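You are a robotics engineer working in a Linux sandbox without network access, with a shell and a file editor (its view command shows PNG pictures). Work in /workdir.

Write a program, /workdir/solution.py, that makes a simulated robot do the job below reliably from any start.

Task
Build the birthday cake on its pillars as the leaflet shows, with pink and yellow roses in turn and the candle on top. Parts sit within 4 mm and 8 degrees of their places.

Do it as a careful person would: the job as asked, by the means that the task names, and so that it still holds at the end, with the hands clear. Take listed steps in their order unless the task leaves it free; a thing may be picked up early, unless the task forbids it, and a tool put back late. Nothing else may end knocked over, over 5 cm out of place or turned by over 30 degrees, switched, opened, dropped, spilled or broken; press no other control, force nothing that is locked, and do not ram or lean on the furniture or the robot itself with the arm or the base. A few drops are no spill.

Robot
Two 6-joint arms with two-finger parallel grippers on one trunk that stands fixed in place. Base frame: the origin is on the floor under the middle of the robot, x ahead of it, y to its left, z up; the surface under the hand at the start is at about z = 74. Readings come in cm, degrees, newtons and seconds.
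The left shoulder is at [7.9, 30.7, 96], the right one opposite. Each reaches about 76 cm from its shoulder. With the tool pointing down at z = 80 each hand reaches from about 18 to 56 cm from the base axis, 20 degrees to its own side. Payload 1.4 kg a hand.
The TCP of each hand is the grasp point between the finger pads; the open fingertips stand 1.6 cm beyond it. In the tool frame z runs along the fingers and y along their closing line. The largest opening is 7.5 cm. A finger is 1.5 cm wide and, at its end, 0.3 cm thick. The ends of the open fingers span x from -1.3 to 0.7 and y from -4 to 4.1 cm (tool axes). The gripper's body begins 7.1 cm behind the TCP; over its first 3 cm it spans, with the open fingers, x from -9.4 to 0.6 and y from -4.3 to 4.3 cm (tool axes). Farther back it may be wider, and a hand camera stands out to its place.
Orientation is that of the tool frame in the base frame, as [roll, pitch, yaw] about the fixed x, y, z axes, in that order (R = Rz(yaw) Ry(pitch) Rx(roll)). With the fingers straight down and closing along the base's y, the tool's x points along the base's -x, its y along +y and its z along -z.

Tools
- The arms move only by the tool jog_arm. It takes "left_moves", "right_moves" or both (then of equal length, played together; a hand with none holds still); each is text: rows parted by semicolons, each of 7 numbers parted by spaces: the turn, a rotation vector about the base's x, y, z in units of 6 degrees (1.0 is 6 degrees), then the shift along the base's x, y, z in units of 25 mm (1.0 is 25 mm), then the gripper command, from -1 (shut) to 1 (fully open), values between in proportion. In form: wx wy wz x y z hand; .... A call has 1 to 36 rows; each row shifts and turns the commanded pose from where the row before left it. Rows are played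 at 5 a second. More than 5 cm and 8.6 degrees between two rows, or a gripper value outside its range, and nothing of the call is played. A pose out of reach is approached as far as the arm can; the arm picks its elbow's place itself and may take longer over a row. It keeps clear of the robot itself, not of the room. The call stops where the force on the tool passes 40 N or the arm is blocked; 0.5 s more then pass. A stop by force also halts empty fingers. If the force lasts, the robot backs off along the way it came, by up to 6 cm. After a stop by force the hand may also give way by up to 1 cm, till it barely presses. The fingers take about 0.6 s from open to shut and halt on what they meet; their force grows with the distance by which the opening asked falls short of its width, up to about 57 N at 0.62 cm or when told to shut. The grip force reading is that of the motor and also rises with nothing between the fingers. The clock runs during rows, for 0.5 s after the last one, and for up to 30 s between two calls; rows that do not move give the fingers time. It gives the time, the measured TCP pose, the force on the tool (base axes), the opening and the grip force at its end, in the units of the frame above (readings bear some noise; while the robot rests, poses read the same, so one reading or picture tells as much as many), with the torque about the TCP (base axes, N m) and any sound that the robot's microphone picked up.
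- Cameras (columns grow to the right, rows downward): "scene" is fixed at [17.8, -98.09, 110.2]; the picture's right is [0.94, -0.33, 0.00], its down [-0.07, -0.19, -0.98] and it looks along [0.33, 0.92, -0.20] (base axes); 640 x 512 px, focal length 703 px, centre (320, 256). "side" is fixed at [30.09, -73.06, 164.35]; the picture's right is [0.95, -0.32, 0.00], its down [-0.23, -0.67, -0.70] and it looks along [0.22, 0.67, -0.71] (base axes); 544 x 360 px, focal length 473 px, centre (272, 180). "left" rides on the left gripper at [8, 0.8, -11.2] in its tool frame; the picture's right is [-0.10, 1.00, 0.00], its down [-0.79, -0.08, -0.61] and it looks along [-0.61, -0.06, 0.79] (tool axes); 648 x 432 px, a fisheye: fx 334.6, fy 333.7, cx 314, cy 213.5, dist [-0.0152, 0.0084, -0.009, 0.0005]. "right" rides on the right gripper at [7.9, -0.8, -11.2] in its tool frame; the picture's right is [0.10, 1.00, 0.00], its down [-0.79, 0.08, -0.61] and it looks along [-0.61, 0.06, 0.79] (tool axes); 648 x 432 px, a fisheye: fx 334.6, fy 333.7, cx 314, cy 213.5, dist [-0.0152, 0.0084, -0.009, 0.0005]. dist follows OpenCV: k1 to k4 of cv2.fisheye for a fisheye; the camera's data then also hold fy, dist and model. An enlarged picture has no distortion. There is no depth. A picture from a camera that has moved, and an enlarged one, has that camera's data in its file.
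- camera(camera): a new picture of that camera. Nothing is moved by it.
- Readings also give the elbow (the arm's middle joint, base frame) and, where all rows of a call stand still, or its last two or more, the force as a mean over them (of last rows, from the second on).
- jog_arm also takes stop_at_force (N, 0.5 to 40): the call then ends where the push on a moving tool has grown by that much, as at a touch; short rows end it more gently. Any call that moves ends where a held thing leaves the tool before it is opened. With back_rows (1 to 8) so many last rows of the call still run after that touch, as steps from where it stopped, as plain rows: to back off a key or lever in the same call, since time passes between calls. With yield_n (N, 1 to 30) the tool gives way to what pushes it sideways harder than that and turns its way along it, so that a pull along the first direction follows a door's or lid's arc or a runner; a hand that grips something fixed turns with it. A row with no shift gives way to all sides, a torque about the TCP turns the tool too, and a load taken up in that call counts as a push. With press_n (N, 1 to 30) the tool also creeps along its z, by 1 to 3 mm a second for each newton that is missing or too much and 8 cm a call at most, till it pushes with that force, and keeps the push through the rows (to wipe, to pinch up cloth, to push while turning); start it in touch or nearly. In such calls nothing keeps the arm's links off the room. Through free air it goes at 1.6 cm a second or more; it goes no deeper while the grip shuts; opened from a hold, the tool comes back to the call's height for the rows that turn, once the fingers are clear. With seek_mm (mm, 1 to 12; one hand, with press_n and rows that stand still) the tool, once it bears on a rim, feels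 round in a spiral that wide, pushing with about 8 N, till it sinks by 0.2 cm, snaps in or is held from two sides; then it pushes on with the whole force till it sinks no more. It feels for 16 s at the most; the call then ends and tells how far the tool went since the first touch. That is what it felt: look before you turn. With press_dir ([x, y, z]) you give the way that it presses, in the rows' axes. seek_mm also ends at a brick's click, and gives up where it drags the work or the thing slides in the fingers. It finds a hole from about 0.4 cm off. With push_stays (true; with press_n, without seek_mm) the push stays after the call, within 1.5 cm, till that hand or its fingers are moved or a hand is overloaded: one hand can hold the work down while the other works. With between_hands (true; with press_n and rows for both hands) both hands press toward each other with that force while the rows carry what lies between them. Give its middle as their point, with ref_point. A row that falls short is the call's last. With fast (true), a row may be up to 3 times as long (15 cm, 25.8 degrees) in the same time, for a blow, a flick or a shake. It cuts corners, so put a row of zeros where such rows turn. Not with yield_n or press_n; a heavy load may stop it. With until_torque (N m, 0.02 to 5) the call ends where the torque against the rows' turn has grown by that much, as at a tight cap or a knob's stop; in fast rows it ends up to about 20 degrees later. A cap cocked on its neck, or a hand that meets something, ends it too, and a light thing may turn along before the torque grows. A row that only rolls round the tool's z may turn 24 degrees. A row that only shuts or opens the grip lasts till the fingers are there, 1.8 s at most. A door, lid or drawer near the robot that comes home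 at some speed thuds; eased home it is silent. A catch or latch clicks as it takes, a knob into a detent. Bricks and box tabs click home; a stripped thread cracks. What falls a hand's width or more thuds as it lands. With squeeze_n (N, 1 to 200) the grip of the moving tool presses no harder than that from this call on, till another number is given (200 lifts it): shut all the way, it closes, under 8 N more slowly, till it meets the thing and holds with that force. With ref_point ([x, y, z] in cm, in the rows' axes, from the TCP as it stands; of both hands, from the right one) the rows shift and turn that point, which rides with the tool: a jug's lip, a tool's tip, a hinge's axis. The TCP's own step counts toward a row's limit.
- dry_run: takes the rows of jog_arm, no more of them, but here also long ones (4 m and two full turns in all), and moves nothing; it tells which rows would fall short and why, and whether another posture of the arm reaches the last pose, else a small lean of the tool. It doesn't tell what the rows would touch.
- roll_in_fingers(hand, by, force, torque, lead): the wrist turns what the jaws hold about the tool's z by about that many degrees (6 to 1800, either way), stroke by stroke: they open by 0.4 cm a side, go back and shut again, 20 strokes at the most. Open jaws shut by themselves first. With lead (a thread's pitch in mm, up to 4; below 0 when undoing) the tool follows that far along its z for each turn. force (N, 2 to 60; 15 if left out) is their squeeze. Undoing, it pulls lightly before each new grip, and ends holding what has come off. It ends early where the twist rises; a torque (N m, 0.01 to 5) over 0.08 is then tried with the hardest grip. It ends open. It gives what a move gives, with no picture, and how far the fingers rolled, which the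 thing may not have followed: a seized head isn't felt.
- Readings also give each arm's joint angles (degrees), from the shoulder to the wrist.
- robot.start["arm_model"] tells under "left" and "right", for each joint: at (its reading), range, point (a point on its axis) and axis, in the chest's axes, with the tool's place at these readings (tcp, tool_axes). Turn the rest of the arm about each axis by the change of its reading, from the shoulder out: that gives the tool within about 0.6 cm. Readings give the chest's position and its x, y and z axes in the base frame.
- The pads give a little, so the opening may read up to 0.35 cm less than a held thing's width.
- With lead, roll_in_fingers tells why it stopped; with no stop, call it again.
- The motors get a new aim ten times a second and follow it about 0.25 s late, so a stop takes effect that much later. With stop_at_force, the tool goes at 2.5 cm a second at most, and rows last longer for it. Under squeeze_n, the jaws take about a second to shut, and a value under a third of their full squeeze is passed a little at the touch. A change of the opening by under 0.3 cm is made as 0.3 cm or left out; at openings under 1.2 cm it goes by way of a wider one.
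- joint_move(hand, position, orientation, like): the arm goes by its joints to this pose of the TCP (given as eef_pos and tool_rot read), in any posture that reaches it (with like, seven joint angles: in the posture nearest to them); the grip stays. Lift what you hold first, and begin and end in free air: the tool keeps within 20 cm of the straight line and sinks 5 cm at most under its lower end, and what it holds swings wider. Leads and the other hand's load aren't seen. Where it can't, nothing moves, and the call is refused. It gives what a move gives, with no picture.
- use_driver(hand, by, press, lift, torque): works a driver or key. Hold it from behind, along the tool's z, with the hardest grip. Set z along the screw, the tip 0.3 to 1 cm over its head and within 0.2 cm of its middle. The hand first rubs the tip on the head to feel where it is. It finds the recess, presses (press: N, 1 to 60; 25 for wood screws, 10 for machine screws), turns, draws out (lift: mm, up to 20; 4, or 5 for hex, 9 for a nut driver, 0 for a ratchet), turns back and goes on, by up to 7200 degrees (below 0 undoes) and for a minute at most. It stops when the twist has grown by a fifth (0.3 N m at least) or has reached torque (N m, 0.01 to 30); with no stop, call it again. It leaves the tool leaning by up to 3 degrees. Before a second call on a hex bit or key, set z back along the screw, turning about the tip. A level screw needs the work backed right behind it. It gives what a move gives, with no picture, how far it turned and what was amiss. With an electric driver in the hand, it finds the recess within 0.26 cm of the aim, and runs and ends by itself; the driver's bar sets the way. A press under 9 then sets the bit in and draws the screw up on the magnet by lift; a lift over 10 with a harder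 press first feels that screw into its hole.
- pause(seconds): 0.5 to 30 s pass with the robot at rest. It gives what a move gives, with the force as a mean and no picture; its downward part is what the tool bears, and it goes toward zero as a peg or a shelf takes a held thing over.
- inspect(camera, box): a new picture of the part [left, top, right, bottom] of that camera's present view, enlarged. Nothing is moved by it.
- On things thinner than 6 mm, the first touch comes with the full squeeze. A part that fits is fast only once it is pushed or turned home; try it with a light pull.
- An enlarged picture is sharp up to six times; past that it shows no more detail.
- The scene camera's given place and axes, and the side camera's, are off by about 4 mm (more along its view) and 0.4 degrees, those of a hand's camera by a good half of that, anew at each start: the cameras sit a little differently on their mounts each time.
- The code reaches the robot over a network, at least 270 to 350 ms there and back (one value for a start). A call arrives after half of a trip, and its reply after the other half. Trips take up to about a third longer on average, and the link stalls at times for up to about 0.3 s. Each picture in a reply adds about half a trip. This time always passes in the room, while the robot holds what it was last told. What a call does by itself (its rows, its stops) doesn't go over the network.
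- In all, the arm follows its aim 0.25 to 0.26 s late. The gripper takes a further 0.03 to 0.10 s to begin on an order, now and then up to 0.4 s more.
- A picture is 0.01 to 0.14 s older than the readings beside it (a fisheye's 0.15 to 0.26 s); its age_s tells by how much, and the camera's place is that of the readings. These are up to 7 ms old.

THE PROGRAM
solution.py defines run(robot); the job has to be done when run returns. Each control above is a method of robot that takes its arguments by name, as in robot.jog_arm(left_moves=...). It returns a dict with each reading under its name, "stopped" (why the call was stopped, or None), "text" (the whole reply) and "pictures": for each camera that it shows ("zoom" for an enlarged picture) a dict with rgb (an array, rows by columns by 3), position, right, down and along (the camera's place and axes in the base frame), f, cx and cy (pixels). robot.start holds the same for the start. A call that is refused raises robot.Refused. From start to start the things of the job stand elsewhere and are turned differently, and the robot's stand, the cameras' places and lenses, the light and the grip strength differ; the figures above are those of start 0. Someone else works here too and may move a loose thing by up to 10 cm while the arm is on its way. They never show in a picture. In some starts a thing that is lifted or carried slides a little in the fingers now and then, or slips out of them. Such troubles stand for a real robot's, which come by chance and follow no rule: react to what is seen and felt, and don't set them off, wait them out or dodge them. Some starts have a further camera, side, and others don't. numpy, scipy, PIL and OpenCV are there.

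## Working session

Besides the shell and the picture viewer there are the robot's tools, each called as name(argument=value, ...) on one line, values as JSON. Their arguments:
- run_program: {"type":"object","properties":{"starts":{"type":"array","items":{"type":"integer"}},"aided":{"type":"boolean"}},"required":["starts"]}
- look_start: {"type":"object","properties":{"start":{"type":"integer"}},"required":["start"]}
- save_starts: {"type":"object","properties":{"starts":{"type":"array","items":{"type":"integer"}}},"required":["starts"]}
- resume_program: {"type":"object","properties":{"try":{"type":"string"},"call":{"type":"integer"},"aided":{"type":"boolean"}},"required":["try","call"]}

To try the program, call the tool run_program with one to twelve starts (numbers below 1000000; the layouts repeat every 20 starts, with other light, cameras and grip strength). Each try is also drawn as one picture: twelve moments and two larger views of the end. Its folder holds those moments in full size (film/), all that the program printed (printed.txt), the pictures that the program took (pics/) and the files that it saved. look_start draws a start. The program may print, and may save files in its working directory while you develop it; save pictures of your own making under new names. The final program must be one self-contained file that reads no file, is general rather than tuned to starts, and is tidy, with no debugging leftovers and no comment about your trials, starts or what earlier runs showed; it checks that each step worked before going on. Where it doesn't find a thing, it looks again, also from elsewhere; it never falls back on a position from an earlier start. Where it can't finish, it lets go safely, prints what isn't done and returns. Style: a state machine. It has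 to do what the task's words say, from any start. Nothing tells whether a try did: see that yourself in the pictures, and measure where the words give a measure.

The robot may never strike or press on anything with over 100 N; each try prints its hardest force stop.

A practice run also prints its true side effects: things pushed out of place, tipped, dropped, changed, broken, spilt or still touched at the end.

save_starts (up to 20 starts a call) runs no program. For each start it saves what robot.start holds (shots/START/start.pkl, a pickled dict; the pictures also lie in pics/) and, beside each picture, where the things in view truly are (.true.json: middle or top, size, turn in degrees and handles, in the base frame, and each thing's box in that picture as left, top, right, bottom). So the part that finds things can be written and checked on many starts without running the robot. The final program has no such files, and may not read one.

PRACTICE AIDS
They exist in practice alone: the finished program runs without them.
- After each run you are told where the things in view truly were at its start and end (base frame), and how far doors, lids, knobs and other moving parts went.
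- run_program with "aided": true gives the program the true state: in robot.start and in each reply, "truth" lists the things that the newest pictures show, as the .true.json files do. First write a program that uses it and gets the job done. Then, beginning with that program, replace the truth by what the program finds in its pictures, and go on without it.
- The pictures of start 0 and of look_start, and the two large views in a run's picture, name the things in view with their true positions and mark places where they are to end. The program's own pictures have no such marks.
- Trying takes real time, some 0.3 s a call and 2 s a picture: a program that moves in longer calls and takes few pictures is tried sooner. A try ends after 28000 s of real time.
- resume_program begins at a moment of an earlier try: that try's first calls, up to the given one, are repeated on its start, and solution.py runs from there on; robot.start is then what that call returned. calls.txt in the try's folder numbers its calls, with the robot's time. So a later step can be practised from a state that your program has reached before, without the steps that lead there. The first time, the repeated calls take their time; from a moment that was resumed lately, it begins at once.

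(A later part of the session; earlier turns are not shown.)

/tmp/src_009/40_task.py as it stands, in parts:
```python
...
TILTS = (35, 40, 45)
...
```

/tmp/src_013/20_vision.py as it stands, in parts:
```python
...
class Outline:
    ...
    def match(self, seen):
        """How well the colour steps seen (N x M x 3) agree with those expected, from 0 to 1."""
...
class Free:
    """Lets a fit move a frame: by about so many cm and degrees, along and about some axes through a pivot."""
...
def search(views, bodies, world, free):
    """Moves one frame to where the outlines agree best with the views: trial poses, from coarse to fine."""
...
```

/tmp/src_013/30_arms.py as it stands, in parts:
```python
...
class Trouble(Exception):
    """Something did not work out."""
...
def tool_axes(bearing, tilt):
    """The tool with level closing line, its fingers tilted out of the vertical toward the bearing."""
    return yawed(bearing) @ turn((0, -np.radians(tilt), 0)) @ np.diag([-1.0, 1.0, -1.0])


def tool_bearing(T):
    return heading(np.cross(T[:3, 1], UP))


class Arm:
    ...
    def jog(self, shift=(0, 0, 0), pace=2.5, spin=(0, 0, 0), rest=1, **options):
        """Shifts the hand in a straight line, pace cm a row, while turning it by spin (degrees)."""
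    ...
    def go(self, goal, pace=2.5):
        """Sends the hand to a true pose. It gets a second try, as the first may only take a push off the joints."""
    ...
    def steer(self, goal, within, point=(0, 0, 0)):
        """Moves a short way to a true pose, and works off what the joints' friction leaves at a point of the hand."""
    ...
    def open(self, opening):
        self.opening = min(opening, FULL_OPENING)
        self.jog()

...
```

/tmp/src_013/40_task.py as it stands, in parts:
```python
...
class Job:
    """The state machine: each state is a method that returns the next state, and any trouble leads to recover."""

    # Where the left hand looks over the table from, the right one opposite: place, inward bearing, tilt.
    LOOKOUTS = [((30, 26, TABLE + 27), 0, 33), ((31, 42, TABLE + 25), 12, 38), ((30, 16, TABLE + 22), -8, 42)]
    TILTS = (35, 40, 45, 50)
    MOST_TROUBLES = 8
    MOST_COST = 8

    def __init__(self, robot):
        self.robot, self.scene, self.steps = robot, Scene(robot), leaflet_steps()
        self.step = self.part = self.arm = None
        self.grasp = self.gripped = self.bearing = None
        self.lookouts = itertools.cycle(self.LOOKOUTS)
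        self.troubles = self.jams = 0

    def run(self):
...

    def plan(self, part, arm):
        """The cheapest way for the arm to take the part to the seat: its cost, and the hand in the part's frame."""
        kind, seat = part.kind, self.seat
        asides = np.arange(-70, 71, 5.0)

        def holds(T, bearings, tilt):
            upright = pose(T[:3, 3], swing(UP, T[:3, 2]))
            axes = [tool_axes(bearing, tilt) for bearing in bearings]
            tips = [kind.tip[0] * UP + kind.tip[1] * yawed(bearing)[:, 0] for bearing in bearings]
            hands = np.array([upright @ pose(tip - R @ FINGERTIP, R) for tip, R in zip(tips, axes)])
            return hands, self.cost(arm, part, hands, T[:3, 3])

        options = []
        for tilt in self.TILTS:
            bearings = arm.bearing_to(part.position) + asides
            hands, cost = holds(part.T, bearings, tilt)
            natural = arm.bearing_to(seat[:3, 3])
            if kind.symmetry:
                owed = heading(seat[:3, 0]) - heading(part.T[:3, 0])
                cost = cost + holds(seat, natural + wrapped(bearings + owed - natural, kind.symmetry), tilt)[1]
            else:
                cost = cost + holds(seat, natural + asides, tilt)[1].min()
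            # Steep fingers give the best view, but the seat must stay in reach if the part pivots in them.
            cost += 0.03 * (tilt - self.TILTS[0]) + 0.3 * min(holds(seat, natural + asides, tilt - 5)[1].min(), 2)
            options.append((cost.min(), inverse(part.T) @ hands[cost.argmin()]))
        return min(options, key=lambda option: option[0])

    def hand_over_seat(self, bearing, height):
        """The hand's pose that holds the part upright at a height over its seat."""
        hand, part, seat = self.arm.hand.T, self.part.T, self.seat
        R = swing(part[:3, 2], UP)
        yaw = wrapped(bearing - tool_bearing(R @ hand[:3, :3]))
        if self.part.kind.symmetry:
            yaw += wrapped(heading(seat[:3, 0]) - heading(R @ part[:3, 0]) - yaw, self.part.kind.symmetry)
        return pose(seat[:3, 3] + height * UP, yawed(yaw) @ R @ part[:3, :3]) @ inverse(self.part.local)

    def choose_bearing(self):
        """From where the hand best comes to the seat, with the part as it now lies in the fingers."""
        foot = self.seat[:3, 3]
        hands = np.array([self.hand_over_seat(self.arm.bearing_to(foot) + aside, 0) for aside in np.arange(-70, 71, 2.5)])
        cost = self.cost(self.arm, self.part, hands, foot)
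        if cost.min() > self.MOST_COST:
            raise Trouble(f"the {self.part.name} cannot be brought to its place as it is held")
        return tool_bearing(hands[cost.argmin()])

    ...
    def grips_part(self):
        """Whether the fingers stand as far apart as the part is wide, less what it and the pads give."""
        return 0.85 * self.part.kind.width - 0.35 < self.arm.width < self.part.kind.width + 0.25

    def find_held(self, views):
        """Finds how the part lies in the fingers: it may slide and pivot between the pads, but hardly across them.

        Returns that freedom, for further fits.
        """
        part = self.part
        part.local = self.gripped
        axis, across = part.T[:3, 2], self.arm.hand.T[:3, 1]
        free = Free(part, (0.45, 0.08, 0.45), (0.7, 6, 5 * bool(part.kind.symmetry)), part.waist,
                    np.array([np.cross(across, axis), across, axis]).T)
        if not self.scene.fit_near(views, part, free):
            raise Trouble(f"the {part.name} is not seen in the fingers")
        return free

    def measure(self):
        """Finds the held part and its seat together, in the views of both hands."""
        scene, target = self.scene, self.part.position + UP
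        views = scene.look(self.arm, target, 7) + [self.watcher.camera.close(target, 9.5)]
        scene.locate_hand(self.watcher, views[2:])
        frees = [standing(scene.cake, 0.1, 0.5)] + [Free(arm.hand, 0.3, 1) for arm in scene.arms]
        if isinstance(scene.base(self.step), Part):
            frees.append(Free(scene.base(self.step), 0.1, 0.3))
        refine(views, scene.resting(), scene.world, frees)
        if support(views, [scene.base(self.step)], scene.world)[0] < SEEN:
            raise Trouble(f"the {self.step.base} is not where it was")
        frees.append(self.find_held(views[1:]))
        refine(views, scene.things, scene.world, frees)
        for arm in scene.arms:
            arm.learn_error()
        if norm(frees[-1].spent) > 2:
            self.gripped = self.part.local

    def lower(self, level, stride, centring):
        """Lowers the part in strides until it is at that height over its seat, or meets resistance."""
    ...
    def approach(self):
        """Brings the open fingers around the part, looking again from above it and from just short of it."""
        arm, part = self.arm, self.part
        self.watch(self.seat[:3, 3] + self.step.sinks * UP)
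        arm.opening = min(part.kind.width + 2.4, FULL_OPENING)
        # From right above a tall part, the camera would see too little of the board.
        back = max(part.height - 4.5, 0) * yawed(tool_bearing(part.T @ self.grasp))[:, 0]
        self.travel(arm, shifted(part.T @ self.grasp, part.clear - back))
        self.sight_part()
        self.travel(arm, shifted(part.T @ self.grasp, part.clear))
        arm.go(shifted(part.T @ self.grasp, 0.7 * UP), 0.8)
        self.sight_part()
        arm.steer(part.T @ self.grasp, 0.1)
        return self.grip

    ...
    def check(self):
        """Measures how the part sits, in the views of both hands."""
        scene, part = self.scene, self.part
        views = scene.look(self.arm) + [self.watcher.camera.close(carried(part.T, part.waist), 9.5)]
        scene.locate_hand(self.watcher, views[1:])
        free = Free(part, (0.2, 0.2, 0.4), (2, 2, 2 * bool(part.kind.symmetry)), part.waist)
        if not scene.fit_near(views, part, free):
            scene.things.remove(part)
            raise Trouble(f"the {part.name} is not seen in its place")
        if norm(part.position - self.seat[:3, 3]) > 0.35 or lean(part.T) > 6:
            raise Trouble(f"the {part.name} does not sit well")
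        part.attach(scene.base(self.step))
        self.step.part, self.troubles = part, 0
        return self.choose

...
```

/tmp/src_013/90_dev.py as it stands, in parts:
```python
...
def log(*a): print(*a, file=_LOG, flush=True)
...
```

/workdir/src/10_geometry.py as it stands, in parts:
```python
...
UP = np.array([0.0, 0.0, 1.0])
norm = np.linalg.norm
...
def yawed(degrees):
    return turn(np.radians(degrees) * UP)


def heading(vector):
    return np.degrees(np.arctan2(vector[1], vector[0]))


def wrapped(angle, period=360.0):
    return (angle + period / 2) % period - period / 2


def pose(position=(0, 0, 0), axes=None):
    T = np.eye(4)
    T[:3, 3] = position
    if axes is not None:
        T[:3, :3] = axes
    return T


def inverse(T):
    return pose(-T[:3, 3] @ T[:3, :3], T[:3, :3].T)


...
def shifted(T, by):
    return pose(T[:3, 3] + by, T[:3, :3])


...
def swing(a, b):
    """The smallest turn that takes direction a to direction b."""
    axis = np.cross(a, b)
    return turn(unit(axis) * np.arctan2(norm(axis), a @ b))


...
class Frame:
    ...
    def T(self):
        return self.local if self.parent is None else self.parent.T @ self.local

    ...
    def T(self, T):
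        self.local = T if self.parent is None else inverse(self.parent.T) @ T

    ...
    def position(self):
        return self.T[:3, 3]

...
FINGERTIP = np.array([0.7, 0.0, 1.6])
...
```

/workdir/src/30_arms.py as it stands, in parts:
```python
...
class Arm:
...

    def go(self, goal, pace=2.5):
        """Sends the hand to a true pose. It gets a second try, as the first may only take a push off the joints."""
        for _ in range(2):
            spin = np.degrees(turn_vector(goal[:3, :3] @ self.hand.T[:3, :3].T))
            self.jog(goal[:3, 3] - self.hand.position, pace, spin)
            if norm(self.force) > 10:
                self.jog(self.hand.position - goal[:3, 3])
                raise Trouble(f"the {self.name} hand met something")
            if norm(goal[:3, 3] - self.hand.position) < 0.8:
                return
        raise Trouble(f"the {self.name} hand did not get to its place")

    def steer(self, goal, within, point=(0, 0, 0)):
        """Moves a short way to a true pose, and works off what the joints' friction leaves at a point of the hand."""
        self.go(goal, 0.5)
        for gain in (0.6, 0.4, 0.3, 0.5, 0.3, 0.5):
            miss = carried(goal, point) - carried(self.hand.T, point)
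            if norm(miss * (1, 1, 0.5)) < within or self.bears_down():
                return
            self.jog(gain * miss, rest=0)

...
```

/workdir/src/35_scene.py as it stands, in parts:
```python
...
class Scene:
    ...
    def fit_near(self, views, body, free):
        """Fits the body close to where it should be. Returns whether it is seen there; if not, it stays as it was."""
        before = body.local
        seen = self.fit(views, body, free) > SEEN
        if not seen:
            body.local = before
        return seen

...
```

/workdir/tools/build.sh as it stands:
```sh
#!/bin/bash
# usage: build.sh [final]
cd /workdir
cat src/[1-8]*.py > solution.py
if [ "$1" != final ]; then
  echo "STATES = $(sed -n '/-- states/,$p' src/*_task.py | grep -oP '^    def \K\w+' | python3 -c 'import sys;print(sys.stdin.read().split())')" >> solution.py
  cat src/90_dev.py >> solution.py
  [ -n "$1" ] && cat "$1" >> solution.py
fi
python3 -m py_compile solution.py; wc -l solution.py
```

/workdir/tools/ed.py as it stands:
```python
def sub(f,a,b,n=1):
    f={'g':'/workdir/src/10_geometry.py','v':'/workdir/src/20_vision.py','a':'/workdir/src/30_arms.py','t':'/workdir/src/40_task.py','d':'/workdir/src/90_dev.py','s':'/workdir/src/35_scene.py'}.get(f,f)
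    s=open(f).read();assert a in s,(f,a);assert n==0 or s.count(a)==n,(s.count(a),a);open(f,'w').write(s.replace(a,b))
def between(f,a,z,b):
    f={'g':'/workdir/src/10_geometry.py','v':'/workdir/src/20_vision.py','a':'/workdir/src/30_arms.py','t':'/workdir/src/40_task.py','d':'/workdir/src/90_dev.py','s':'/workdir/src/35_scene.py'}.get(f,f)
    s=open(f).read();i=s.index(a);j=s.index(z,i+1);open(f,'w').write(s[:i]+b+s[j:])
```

```bash
cd /workdir && cat > /tmp/e.py <<'E'
exec(open('/workdir/tools/ed.py').read())
between('t','    def plan(self, part, arm):','    def hand_over_seat','''    def plan(self, part, arm):
        """The cheapest way for the arm to take the part to the seat: its cost, and the hand in the part's frame."""
        kind, seat = part.kind, self.seat
        bearings = np.arange(-90, 91, 5.0)

        def holds(T, tilt):
            upright = pose(T[:3, 3], swing(UP, T[:3, 2]))
            axes = [tool_axes(bearing, tilt) for bearing in bearings]
            tips = [kind.tip[0] * UP + kind.tip[1] * yawed(bearing)[:, 0] for bearing in bearings]
            hands = np.array([upright @ pose(tip - R @ FINGERTIP, R) for tip, R in zip(tips, axes)])
            return hands, self.cost(arm, part, hands, T[:3, 3])

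        owed = heading(seat[:3, 0]) - heading(part.T[:3, 0])
        askew = np.abs(wrapped(bearings - bearings[:, None] - owed, kind.symmetry or 360))
        placing = {tilt: holds(seat, tilt)[1] for tilt in (self.TILTS[0] - 5, *self.TILTS)}
        options = []
        for tilt in self.TILTS:
            hands, cost = holds(part.T, tilt)
            cost += (placing[tilt] + (0.3 if kind.symmetry else self.ASKEW_COST) * askew).min(1)
            # Steep fingers give the best view, but the seat must stay in reach if the part pivots in them.
            cost += 0.03 * (tilt - self.TILTS[0]) + 0.4 * min(placing[tilt - 5].min(), 2.5)
            options.append((cost.min(), inverse(part.T) @ hands[cost.argmin()]))
        return min(options, key=lambda option: option[0])

''')
sub('t','''    MOST_COST = 8
''','''    MOST_COST = 9
    # For each degree that a round part would end turned against the cake.
    ASKEW_COST = 0.03
''')
between('t','        foot = self.seat[:3, 3]\n        hands = np.array([self.hand_over_seat','        if cost.min() > self.MOST_COST','''        square = tool_bearing(self.arm.hand.T) + heading(self.seat[:3, 0]) - heading(self.part.T[:3, 0])
        asides = np.arange(-120, 121, 3.0)
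        hands = np.array([self.hand_over_seat(square + aside, 0) for aside in asides])
        cost = self.cost(self.arm, self.part, hands, self.seat[:3, 3]) + self.ASKEW_COST * np.abs(asides)
''')
between('t','        part = self.part\n        part.local = self.gripped','    def measure','''        part = self.part
        if not self.grips_part():
            raise Trouble(f"the fingers do not grip the {part.name}")
        part.local = self.gripped
        axis, across = part.T[:3, 2], self.arm.hand.T[:3, 1]
        for cm, degrees in ((0.45, 6), (1.0, 15)):
            free = Free(part, (cm, 0.08, cm), (0.7, degrees, degrees * bool(part.kind.symmetry)), part.waist,
                        np.array([np.cross(across, axis), across, axis]).T)
            if self.scene.fit_near(views, part, free):
                return free
        raise Trouble(f"the {part.name} is not seen in the fingers")

''')
sub('t','''        if norm(frees[-1].spent) > 2:
            self.gripped = self.part.local
''','''        if norm((self.part.local - self.gripped)[:3, 3]) > 0.6:
            self.gripped = self.part.local
''')
sub('t','''            scene.things.remove(part)
            raise Trouble(f"the {part.name} is not seen in its place")''','''            raise Trouble(f"the {part.name} is not seen in its place")''')
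sub('a','self.jog(gain * miss, rest=0)','self.jog(gain * miss)')
sub('a','def go(self, goal, pace=2.5):','def go(self, goal, pace=2.5, **options):')
sub('a','self.jog(goal[:3, 3] - self.hand.position, pace, spin)','self.jog(goal[:3, 3] - self.hand.position, pace, spin, **options)')
sub('t','arm.go(shifted(part.T @ self.grasp, 0.7 * UP), 0.8)','arm.go(shifted(part.T @ self.grasp, 0.7 * UP), 0.5, stop_at_force=9)')
E
python /tmp/e.py; cat > /tmp/x_faults.py <<'E'

_DONE = set()
def once(*k):
    if k in _DONE: return False
    _DONE.add(k); log("!! INJECT", *k); return True
_enter0 = Job.enter
def enter(self):
    if once("miss", self.step.name):
        a = np.random.default_rng(len(_DONE) + int(self.scene.board.position[0] * 1000)).uniform(0, 360)
        self.arm.steer(shifted(self.arm.hand.T, 0.42 * yawed(a)[:, 0]), 0.07)
        self.arm.shift_error = self.arm.shift_error - 0.42 * yawed(a)[:, 0]; self.arm.jog()
    return _enter0(self)
Job.enter = enter
def _fail(name, kind):
    old = getattr(Job, name)
    def new(self, *a):
        if self.step.name == kind and once(name, kind):
            self.scene.fit_near = lambda *a: False
            try: return old(self, *a)
            finally: del self.scene.fit_near
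        return old(self, *a)
    new.__name__ = name; setattr(Job, name, new)
def freeze(job, name): pass
_fail("check", "pillar"); _fail("check", "yellow rose"); _fail("check", "plate"); _fail("check", "top tier")
_fail("find_held", "pillar"); _fail("find_held", "candle"); _fail("sight_part", "pink rose"); _fail("sight_part", "plate")
E
tools/build.sh /tmp/x_faults.py
```

```text
1489 solution.py
```

run_program(starts=[108,109,110], aided=true)

```text
start 108: the program ran to its end; ended at 1209 s after 773 calls; force stops 0; side effects: none; picture: runs/017_start108/film.png
truly, at the start (base frame, cm): cake pillar middle [65.3, 23.0, 80.4], turned -90.0 degrees; cake pillar middle [65.3, 29.0, 80.4], turned -90.0 degrees; cake pillar middle [65.3, -29.0, 80.4], turned -90.0 degrees; cake pillar middle [65.3, -23.0, 80.4], turned -90.0 degrees; pink sugar rose middle [45.3, 16.0, 76.8], turned -90.0 degrees; yellow sugar rose middle [45.3, 22.5, 76.8], turned -90.0 degrees; pink sugar rose middle [45.3, -22.5, 76.8], turned -90.0 degrees; yellow sugar rose middle [45.3, -16.0, 76.8], turned -90.0 degrees; pink sugar rose middle [45.3, 29.0, 76.8], turned -90.0 degrees; yellow sugar rose middle [45.3, -29.0, 76.8], turned -90.0 degrees; tier plate middle [55.3, 22.0, 77.5], turned -90.0 degrees; pink top tier middle [55.3, -19.0, 77.0], turned -90.0 degrees; blue candle middle [55.3, -29.0, 78.5], turned -90.0 degrees; iced cake middle [53.3, 0.0, 78.4], turned -90.0 degrees; blue work board middle [55.3, 0.0, 75.9], turned -90.0 degrees
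truly, at the end (base frame, cm): cake pillar middle [55.6, 2.3, 81.6], turned -90.0 degrees; cake pillar middle [50.8, 2.3, 81.6], turned -88.0 degrees; cake pillar middle [50.8, -2.5, 81.6], turned -92.0 degrees; cake pillar middle [55.6, -2.5, 81.6], turned -75.0 degrees; pink sugar rose middle [58.7, 2.9, 82.0], turned -168.0 degrees; yellow sugar rose middle [45.3, 22.5, 76.8], turned -90.0 degrees; pink sugar rose middle [53.2, -6.5, 82.0], turned -91.0 degrees; yellow sugar rose middle [58.6, -3.4, 82.0], turned -97.0 degrees; pink sugar rose middle [47.8, 3.0, 82.0], turned -90.0 degrees; yellow sugar rose middle [34.9, -22.8, 75.2], turned -91.0 degrees; tier plate middle [55.3, 22.0, 77.5], turned -90.0 degrees; pink top tier middle [55.3, -19.0, 77.0], turned -90.0 degrees; blue candle middle [55.3, -29.0, 78.5], turned -90.0 degrees; iced cake middle [53.2, -0.1, 78.4], turned -90.0 degrees; blue work board middle [55.3, 0.0, 75.9], turned -90.0 degrees
grip: the pillar is not seen in the fingers
check: the pillar is not seen in its place
approach: the pink rose is not where it was
enter: the left camera does not show what it should
check: the yellow rose is not seen in its place
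approach: the yellow rose is not where it was
align: the cake is not where it was
align: the right hand did not get to its place
align: the yellow rose does not settle over its place
carry: the yellow rose cannot be brought to its place as it is held
carry: the yellow rose cannot be brought to its place as it is held
carry: the yellow rose cannot be brought to its place as it is held
Not placed: yellow rose, yellow rose, yellow rose, plate, top tier, candle

start 109: the program ran to its end; ended at 994 s after 640 calls; force stops 0; side effects: none; picture: runs/017_start109/film.png
truly, at the start (base frame, cm): cake pillar middle [65.3, 23.0, 80.4], turned -90.0 degrees; cake pillar middle [65.3, 29.0, 80.4], turned -90.0 degrees; cake pillar middle [65.3, -29.0, 80.4], turned -90.0 degrees; cake pillar middle [65.3, -23.0, 80.4], turned -90.0 degrees; pink sugar rose middle [45.3, 16.0, 76.8], turned -90.0 degrees; yellow sugar rose middle [45.3, 22.5, 76.8], turned -90.0 degrees; pink sugar rose middle [45.3, -22.5, 76.8], turned -90.0 degrees; yellow sugar rose middle [45.3, -16.0, 76.8], turned -90.0 degrees; pink sugar rose middle [45.3, 29.0, 76.8], turned -90.0 degrees; yellow sugar rose middle [45.3, -29.0, 76.8], turned -90.0 degrees; tier plate middle [55.3, 22.0, 77.5], turned -90.0 degrees; pink top tier middle [55.3, -19.0, 77.0], turned -90.0 degrees; blue candle middle [55.3, -29.0, 78.5], turned -90.0 degrees; iced cake middle [53.3, 0.0, 78.4], turned -90.0 degrees; blue work board middle [55.3, 0.0, 75.9], turned -90.0 degrees
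truly, at the end (base frame, cm): cake pillar middle [55.6, 2.4, 81.6], turned -90.0 degrees; cake pillar middle [50.7, 2.5, 81.6], turned -94.0 degrees; cake pillar middle [50.7, -2.3, 81.6], turned -89.0 degrees; cake pillar middle [55.6, -2.3, 81.6], turned -93.0 degrees; pink sugar rose middle [58.7, 3.1, 82.0], turned -94.0 degrees; yellow sugar rose middle [38.0, 21.6, 75.6], turned -103.0 degrees; pink sugar rose middle [53.1, -6.3, 82.0], turned -92.0 degrees; yellow sugar rose middle [58.6, -3.2, 82.0], turned -89.0 degrees; pink sugar rose middle [47.7, 3.2, 82.0], turned -89.0 degrees; yellow sugar rose middle [30.5, -21.2, 75.2], turned -92.0 degrees; tier plate middle [55.3, 22.0, 77.5], turned -90.0 degrees; pink top tier middle [55.3, -19.0, 77.0], turned -90.0 degrees; blue candle middle [55.3, -29.0, 78.5], turned -90.0 degrees; iced cake middle [53.2, 0.0, 78.4], turned -90.0 degrees; blue work board middle [55.3, 0.0, 75.9], turned -90.0 degrees
grip: the pillar is not seen in the fingers
check: the pillar is not seen in its place
approach: the pink rose is not where it was
check: the yellow rose is not seen in its place
approach: the yellow rose is not where it was
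align: the right hand met something
survey: the right hand did not get to its place
carry: the yellow rose cannot be brought to its place as it is held
carry: the yellow rose cannot be brought to its place as it is held
survey: the right arm stopped: stopped in row 4 (right hand): the held thing left the tool; the commanded pose is now the measured one
align: the left hand met something
give_up: the left arm stopped: stopped in row 4 (left hand): the held thing left the tool; the commanded pose is now the measured one
Not placed: yellow rose, yellow rose, yellow rose, plate, top tier, candle

start 110: the program ran to its end; ended at 1310 s after 861 calls; force stops 0; side effects: none; picture: runs/017_start110/film.png
truly, at the start (base frame, cm): cake pillar middle [65.3, 23.0, 80.4], turned -90.0 degrees; cake pillar middle [65.3, 29.0, 80.4], turned -90.0 degrees; cake pillar middle [65.3, -29.0, 80.4], turned -90.0 degrees; cake pillar middle [65.3, -23.0, 80.4], turned -90.0 degrees; pink sugar rose middle [45.3, 16.0, 76.8], turned -90.0 degrees; yellow sugar rose middle [45.3, 22.5, 76.8], turned -90.0 degrees; pink sugar rose middle [45.3, -22.5, 76.8], turned -90.0 degrees; yellow sugar rose middle [45.3, -16.0, 76.8], turned -90.0 degrees; pink sugar rose middle [45.3, 29.0, 76.8], turned -90.0 degrees; yellow sugar rose middle [45.3, -29.0, 76.8], turned -90.0 degrees; tier plate middle [55.3, 22.0, 77.5], turned -90.0 degrees; pink top tier middle [55.3, -19.0, 77.0], turned -90.0 degrees; blue candle middle [55.3, -29.0, 78.5], turned -90.0 degrees; iced cake middle [53.3, 0.0, 78.4], turned -90.0 degrees; blue work board middle [55.3, 0.0, 75.9], turned -90.0 degrees
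truly, at the end (base frame, cm): cake pillar middle [55.7, 2.3, 81.6], turned -85.0 degrees; cake pillar middle [50.9, 2.3, 81.6], turned -89.0 degrees; cake pillar middle [50.9, -2.5, 81.6], turned -89.0 degrees; cake pillar middle [55.7, -2.5, 81.6], turned -87.0 degrees; pink sugar rose middle [58.8, 3.1, 82.0], turned -92.0 degrees; yellow sugar rose middle [53.3, 6.2, 82.0], turned -90.0 degrees; pink sugar rose middle [53.3, -6.4, 82.0], turned -92.0 degrees; yellow sugar rose middle [58.8, -3.1, 82.0], turned -88.0 degrees; pink sugar rose middle [47.9, 3.1, 82.0], turned -90.0 degrees; yellow sugar rose middle [47.9, -3.2, 82.0], turned -90.0 degrees; tier plate middle [53.2, -0.2, 88.0], turned -90.0 degrees; pink top tier middle [53.2, -0.2, 89.1], turned -85.0 degrees; blue candle middle [53.2, -0.3, 93.1], turned -90.0 degrees; iced cake middle [53.3, 0.0, 78.4], turned -90.0 degrees; blue work board middle [55.3, 0.0, 75.9], turned -90.0 degrees
grip: the pillar is not seen in the fingers
check: the pillar is not seen in its place
approach: the pink rose is not where it was
check: the yellow rose is not seen in its place
approach: the plate is not where it was
check: the plate is not seen in its place
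check: the top tier is not seen in its place
grip: the candle is not seen in the fingers
The cake is built.
```

```bash
cd /workdir; for s in 109 108; do echo "== $s"; awk '/INJECT check yellow/{p=1} p{print; n++} n>125{exit}' runs/017_start$s/log.txt | grep -v "plan \|hand . err\|jog#" | cut -c1-165 | head -44; done
```

```text
== 109
!! INJECT check yellow rose
CHECK t=702.4 call=463 cpu=118 yellow rose [ 5.5 -3.2 -1.6] right bearing -9 tilt 45
!! TROUBLE the yellow rose is not seen in its place
RECOVER t=702.4 call=465 cpu=119 yellow rose [ 5.5 -3.2 -1.6] right bearing -9 tilt 45
SURVEY t=702.4 call=465 cpu=119 yellow rose [ 5.5 -3.2 -1.6] right bearing -9 tilt 45
    near cake [53.63  0.11 81.95] lean 0.0 share 0.83/115 spent 0.5   o077
    stock 15 o078
CHOOSE t=714.8 call=472 cpu=121 yellow rose [ 5.5 -3.2 -1.6] right bearing 11 tilt 37
APPROACH t=714.8 call=472 cpu=126 yellow rose [ 5.5 -3.2 -1.6] right bearing 11 tilt 37
    near yellow rose [59.18 -3.07 80.34] lean 0.0 share 0.00/0 spent 0.0 UNSEEN est-true [ 0.38  0.13 -0.06] tilt 0 yaw -89.0 o079
!! TROUBLE the yellow rose is not where it was
RECOVER t=733.1 call=476 cpu=126 yellow rose [ 5.5 -3.2 -1.6] right bearing -10 tilt 46
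SURVEY t=733.1 call=476 cpu=126 yellow rose [ 5.5 -3.2 -1.6] right bearing -10 tilt 46
    near cake [53.59  0.08 81.97] lean 0.0 share 0.89/177 spent 0.6  est-true [ 0.29  0.08 -0.03] tilt 0 yaw -90.0 o080
    best yellow rose [45.73 16.08 75.19] yaw -0.1 lean 0.0 share 0.10 est-true [ 0.43 -6.42 -0.01] tilt 0 yaw -90.0
    best yellow rose [45.75 29.11 75.18] yaw -0.1 lean 0.0 share 0.02 est-true [ 0.45  6.61 -0.02] tilt 0 yaw -90.0
    best yellow rose [ 45.64 -15.87  75.18] yaw -0.1 lean 0.0 share 0.10 est-true [ 0.34 13.13 -0.02] tilt 0 yaw -90.0
    best yellow rose [ 45.6  -22.38  75.18] yaw -0.1 lean 0.0 share 0.09 est-true [ 0.3   6.62 -0.02] tilt 0 yaw -90.0
    stock 14 o081
    near cake [53.59  0.08 81.98] lean 0.0 share 0.82/151 spent 0.3  est-true [ 0.29  0.08 -0.02] tilt 0 yaw -90.0 o082
    best yellow rose [45.72 16.12 75.18] yaw -0.1 lean 0.0 share 0.18 est-true [ 0.42 -6.38 -0.02] tilt 0 yaw -90.0
    best yellow rose [45.74 29.15 75.18] yaw -0.1 lean 0.0 share 0.08 est-true [ 0.44  6.65 -0.02] tilt 0 yaw -90.0
    best yellow rose [ 45.65 -15.92  75.18] yaw -0.1 lean 0.0 share 0.13 est-true [ 0.35 13.08 -0.02] tilt 0 yaw -90.0
    best yellow rose [ 45.61 -22.39  75.18] yaw -0.1 lean 0.0 share 0.15 est-true [ 0.31  6.61 -0.02] tilt 0 yaw -90.0
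    stock 14 o083
    near cake [53.62  0.05 81.98] lean 0.0 share 0.74/125 spent 0.2   o084
    best yellow rose [45.71 16.1  75.18] yaw -0.1 lean 0.0 share 0.22 est-true [ 0.41 -6.4  -0.02] tilt 0 yaw -90.0
    best yellow rose [45.75 29.12 75.18] yaw -0.1 lean 0.0 share 0.04 est-true [ 0.45  6.62 -0.02] tilt 0 yaw -90.0
    best yellow rose [ 45.64 -15.88  75.19] yaw -0.1 lean 0.0 share 0.09 est-true [ 0.34 13.12 -0.01] tilt 0 yaw -90.0
    best yellow rose [ 45.62 -22.38  75.18] yaw -0.1 lean 0.0 share 0.10 est-true [ 0.32  6.62 -0.02] tilt 0 yaw -90.0
    stock 14 o085
CHOOSE t=758.9 call=495 cpu=131 yellow rose [ 5.5 -3.2 -1.6] right bearing 12 tilt 37
APPROACH t=758.9 call=495 cpu=133 yellow rose [ 5.5 -3.2 -1.6] right bearing 12 tilt 37
    near yellow rose [ 45.59 -28.94  75.17] lean 0.0 share 1.00/35 spent 0.5  est-true [ 0.29  0.06 -0.03] tilt 0 yaw -90.0 o086
    near yellow rose [ 45.55 -28.9   75.14] lean 0.0 share 1.00/33 spent 0.9  est-true [ 0.25  0.1  -0.06] tilt 0 yaw -90.0 o087
GRIP t=782.2 call=506 cpu=134 yellow rose [ 5.5 -3.2 -1.6] right bearing -10 tilt 45
    near yellow rose [ 45.17 -28.91  78.38] lean 0.9 share 0.96/76 spent 0.8  est-true [0.04 0.09 0.08] tilt 0 yaw -90.0 o088
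CARRY t=788.2 call=510 cpu=134 yellow rose [ 5.5 -3.2 -1.6] right bearing -10 tilt 45
ALIGN t=796.2 call=513 cpu=135 yellow rose [ 5.5 -3.2 -1.6] right bearing -12 tilt 44
    near yellow rose [59.34 -3.6  83.55] lean 1.4 share 0.86/81 spent 0.7  est-true [ 0.41  0.13 -0.05] tilt 1 yaw -91.0 o089
    measure off [ 0.17 -0.56  3.19] lean 1.3 yaw -1.1 local [2.02 0.02 2.88] cake [53.72  0.15 81.96] -0.4 ['0.95/40', '0.81/42'] est-true [ 0.41  0.13 -0.05] tilt 1
    near yellow rose [59.69 -3.1  83.14] lean 6.1 share 0.58/52 spent 0.7  est-true [0.22 0.28 0.24] tilt 5 yaw -93.0 o090
    measure off [ 0.77 -0.22  2.91] lean 6.1 yaw -3.3 local [1.97 0.01 2.92] cake [53.48  0.28 81.83] -0.2 ['0.00/12', '0.73/41'] est-true [0.23 0.27 0.23] tilt 5 ya
    near yellow rose [59.49 -3.06 82.91] lean 2.0 share 0.52/65 spent 0.7  est-true [0.13 0.35 0.41] tilt 1 yaw -91.0 o091
== 108
!! INJECT check yellow rose
CHECK t=833.9 call=539 cpu=141 yellow rose [ 5.5 -3.2 -1.6] right bearing -5 tilt 59
!! TROUBLE the yellow rose is not seen in its place
RECOVER t=833.9 call=541 cpu=142 yellow rose [ 5.5 -3.2 -1.6] right bearing -5 tilt 59
SURVEY t=833.9 call=541 cpu=142 yellow rose [ 5.5 -3.2 -1.6] right bearing -5 tilt 59
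    near cake [53.64 -0.18 81.58] lean 0.0 share 0.91/164 spent 1.0  est-true [ 0.34 -0.18 -0.42] tilt 0 yaw -90.0 o090
    stock 15 o091
CHOOSE t=845.8 call=548 cpu=143 yellow rose [ 5.5 -3.2 -1.6] right bearing -7 tilt 42
APPROACH t=845.8 call=548 cpu=148 yellow rose [ 5.5 -3.2 -1.6] right bearing -7 tilt 42
    near yellow rose [59.18 -3.14 80.01] lean 0.0 share 1.00/4 spent 0.1 UNSEEN est-true [ 0.38 -0.04 -0.39] tilt 0 yaw -84.0 o092
!! TROUBLE the yellow rose is not where it was
RECOVER t=862.1 call=552 cpu=149 yellow rose [ 5.5 -3.2 -1.6] right bearing -5 tilt 45
SURVEY t=862.1 call=552 cpu=149 yellow rose [ 5.5 -3.2 -1.6] right bearing -5 tilt 45
    near cake [53.66 -0.21 81.58] lean 0.0 share 0.83/149 spent 0.4  est-true [ 0.36 -0.21 -0.42] tilt 0 yaw -90.0 o093
    best yellow rose [45.69 15.78 74.8 ] yaw 0.1 lean 0.0 share 0.10 est-true [ 0.39 -6.72 -0.4 ] tilt 0 yaw -90.0
    best yellow rose [45.65 28.77 74.8 ] yaw 0.1 lean 0.0 share 0.11 est-true [ 0.35  6.27 -0.4 ] tilt 0 yaw -90.0
    best yellow rose [ 45.77 -16.27  74.8 ] yaw 0.1 lean 0.0 share 0.12 est-true [ 0.47 12.73 -0.4 ] tilt 0 yaw -90.0
    best yellow rose [ 45.8  -22.73  74.8 ] yaw 0.1 lean 0.0 share 0.13 est-true [ 0.5   6.27 -0.4 ] tilt 0 yaw -90.0
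    stock 14 o094
    near cake [53.7  -0.18 81.57] lean 0.0 share 0.81/120 spent 0.3   o095
    best yellow rose [45.69 15.76 74.8 ] yaw 0.1 lean 0.0 share 0.13 est-true [ 0.39 -6.74 -0.4 ] tilt 0 yaw -90.0
    best yellow rose [45.65 28.76 74.8 ] yaw 0.1 lean 0.0 share 0.10 est-true [ 0.35  6.26 -0.4 ] tilt 0 yaw -90.0
    best yellow rose [ 45.75 -16.25  74.8 ] yaw 0.1 lean 0.0 share 0.21 est-true [ 0.45 12.75 -0.4 ] tilt 0 yaw -90.0
    best yellow rose [ 45.81 -22.75  74.8 ] yaw 0.1 lean 0.0 share 0.07 est-true [ 0.51  6.25 -0.4 ] tilt 0 yaw -90.0
    stock 14 o096
    near cake [53.65 -0.22 81.56] lean 0.0 share 0.90/177 spent 0.3  est-true [ 0.35 -0.22 -0.44] tilt 0 yaw -90.0 o097
    best yellow rose [45.72 15.75 74.8 ] yaw 0.1 lean 0.0 share 0.01 est-true [ 0.42 -6.75 -0.4 ] tilt 0 yaw -90.0
    best yellow rose [45.64 28.75 74.81] yaw 0.1 lean 0.0 share 0.15 est-true [ 0.34  6.25 -0.39] tilt 0 yaw -90.0
    best yellow rose [ 45.76 -16.24  74.8 ] yaw 0.1 lean 0.0 share 0.16 est-true [ 0.46 12.76 -0.4 ] tilt 0 yaw -90.0
    best yellow rose [ 45.79 -22.73  74.8 ] yaw 0.1 lean 0.0 share 0.11 est-true [ 0.49  6.27 -0.4 ] tilt 0 yaw -90.0
    stock 14 o098
CHOOSE t=889.6 call=571 cpu=154 yellow rose [ 5.5 -3.2 -1.6] right bearing -7 tilt 42
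APPROACH t=889.6 call=571 cpu=155 yellow rose [ 5.5 -3.2 -1.6] right bearing -7 tilt 42
    near yellow rose [ 45.78 -29.26  74.8 ] lean 0.0 share 0.95/38 spent 0.8  est-true [ 0.48 -0.26 -0.4 ] tilt 0 yaw -90.0 o099
    near yellow rose [ 45.74 -29.25  74.79] lean 0.0 share 0.97/32 spent 0.8  est-true [ 0.44 -0.25 -0.41] tilt 0 yaw -90.0 o100
GRIP t=907.9 call=578 cpu=156 yellow rose [ 5.5 -3.2 -1.6] right bearing -5 tilt 45
    near yellow rose [ 45.45 -29.19  77.98] lean 0.3 share 0.92/74 spent 0.7  est-true [ 0.14 -0.09 -0.22] tilt 0 yaw -90.0 o101
CARRY t=914.3 call=582 cpu=156 yellow rose [ 5.5 -3.2 -1.6] right bearing -5 tilt 45
ALIGN t=922.4 call=585 cpu=157 yellow rose [ 5.5 -3.2 -1.6] right bearing -5 tilt 45
    near yellow rose [59.53 -2.58 83.13] lean 1.9 share 0.92/50 spent 0.6  est-true [ 0.43 -0.03 -0.47] tilt 3 yaw -90.0 o102
    measure off [0.43 0.6  3.16] lean 2.2 yaw 0.2 local [1.95 0.02 2.89] cake [53.66 -0.07 81.58] 0.2 ['0.94/17', '0.90/30'] est-true [ 0.44 -0.05 -0.46] tilt 3 yaw 
!! TROUBLE the cake is not where it was
RECOVER t=928.6 call=593 cpu=162 yellow rose [ 5.5 -3.2 -1.6] right bearing -5 tilt 46
SURVEY t=934.4 call=594 cpu=162 yellow rose [ 5.5 -3.2 -1.6] right bearing -5 tilt 46
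```

```bash
cd /workdir && python - <<'E'
import re,numpy as np
for s in (108,109,110):
    cur=None
    for l in open(f'runs/017_start{s}/log.txt'):
        if 'INJECT miss' in l: cur=[l.split('miss')[1].strip()+':'];F=0
        elif cur is not None:
            m=re.match(r'([A-Z_]+) t=.*tilt (\d+)',l)
            if m:
                cur.append(m[1][:3].lower()+m[2])
                if m[1]=='RELEASE':print(s,*cur,'Fmax %.0f'%F);cur=None;continue
            m=re.search(r'F \[(.*?)\]',l)
            if m:F=max(F,np.linalg.norm(np.array(m[1].split(),float)))
E
grep -B12 -A3 "left camera does not" runs/017_start108/log.txt | cut -c1-160
```

```text
108 pillar: ent45 ins45 bac45 ali45 ent46 ins46 rel46 Fmax 6
108 pink rose: ent46 bac47 ali46 ent65 bac67 ali66 ent66 rec68 sur68 car39 ali65 ent65 ins65 rel65 Fmax 4
108 yellow rose: ent45 bac46 ali45 ent59 ins59 rel59 Fmax 4
109 pillar: ent44 bac46 ali45 ent56 ins56 rel56 Fmax 4
109 pink rose: ent42 bac43 ali42 ent50 ins50 rel50 Fmax 4
109 yellow rose: ent44 ins45 rel45 Fmax 3
110 pillar: ent39 bac40 ali39 ent65 ins65 rel65 Fmax 4
110 pink rose: ent40 ins41 rel41 Fmax 3
110 yellow rose: ent45 ins45 rel45 Fmax 4
110 plate: ent35 bac35 ali35 ent35 ins36 rel36 Fmax 4
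110 top tier: ent40 ins40 bac41 ali41 ent51 ins51 rel51 Fmax 6
110 candle: ent45 ins45 rel46 Fmax 2
      jog#343 l hand [58.18  2.54 84.91] miss [-0.02  0.04 -0.03] F [ 1.5 -0.2  0.2] w 2.15
    hand l err [ 0.58  0.07 -0.72] [-0.79  0.01 -1.51] sup 0.92 800
    hand r err [ 0.51 -0.34  0.04] [ 3.1  -0.8  -3.39] sup 0.96 541
    near pink rose [59.24  2.83 81.99] lean 1.2 share 0.90/31 spent 1.2  est-true [ 0.57 -0.17 -0.41] tilt 1 yaw -94.0 o057
    measure off [-0.03 -0.08  2.04] lean 0.9 yaw 0.2 local [2.23 0.02 2.17] cake [53.83 -0.28 81.6 ] 0.3 ['0.00/0', '0.92/26'] est-true [ 0.57 -0.18 -0.36] tilt
      jog#347 l hand [58.12  2.41 85.04] miss [-0.07 -0.13  0.14] F [-0.4  0.  -0.7] w 2.15
      jog#348 l hand [58.17  2.52 85.01] miss [0.   0.02 0.05] F [-0.1 -1.1  0.5] w 2.15
ENTER t=551.3 call=348 cpu=90 pink rose [ 5.5  3.1 -1.6] left bearing 10 tilt 66
      jog#349 l hand [58.28  2.56 84.79] miss [ 0.1  -0.01  0.13] F [0.3 0.  0.7] w 2.15
      jog#350 l hand [58.35  2.5  84.59] miss [ 0.12 -0.11  0.15] F [-0.9  1.4  1.5] w 2.15
      jog#351 l hand [58.44  2.51 84.53] miss [ 0.14 -0.04  0.29] F [ 1.  -0.9  1.9] w 2.15
      jog#352 l hand [58.51  2.47 84.41] miss [ 0.12 -0.09  0.23] F [-0.3  0.1  4.1] w 2.15
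!! TROUBLE the left camera does not show what it should
RECOVER t=557.0 call=354 cpu=90 pink rose [ 5.5  3.1 -1.6] left bearing 10 tilt 68
      jog#355 l hand [58.5   2.48 84.4 ] miss [-0.01  0.01 -0.01] F [-0.3 -0.1  2.6] w 2.15
SURVEY t=559.7 call=355 cpu=90 pink rose [ 5.5  3.1 -1.6] left bearing 10 tilt 68
```

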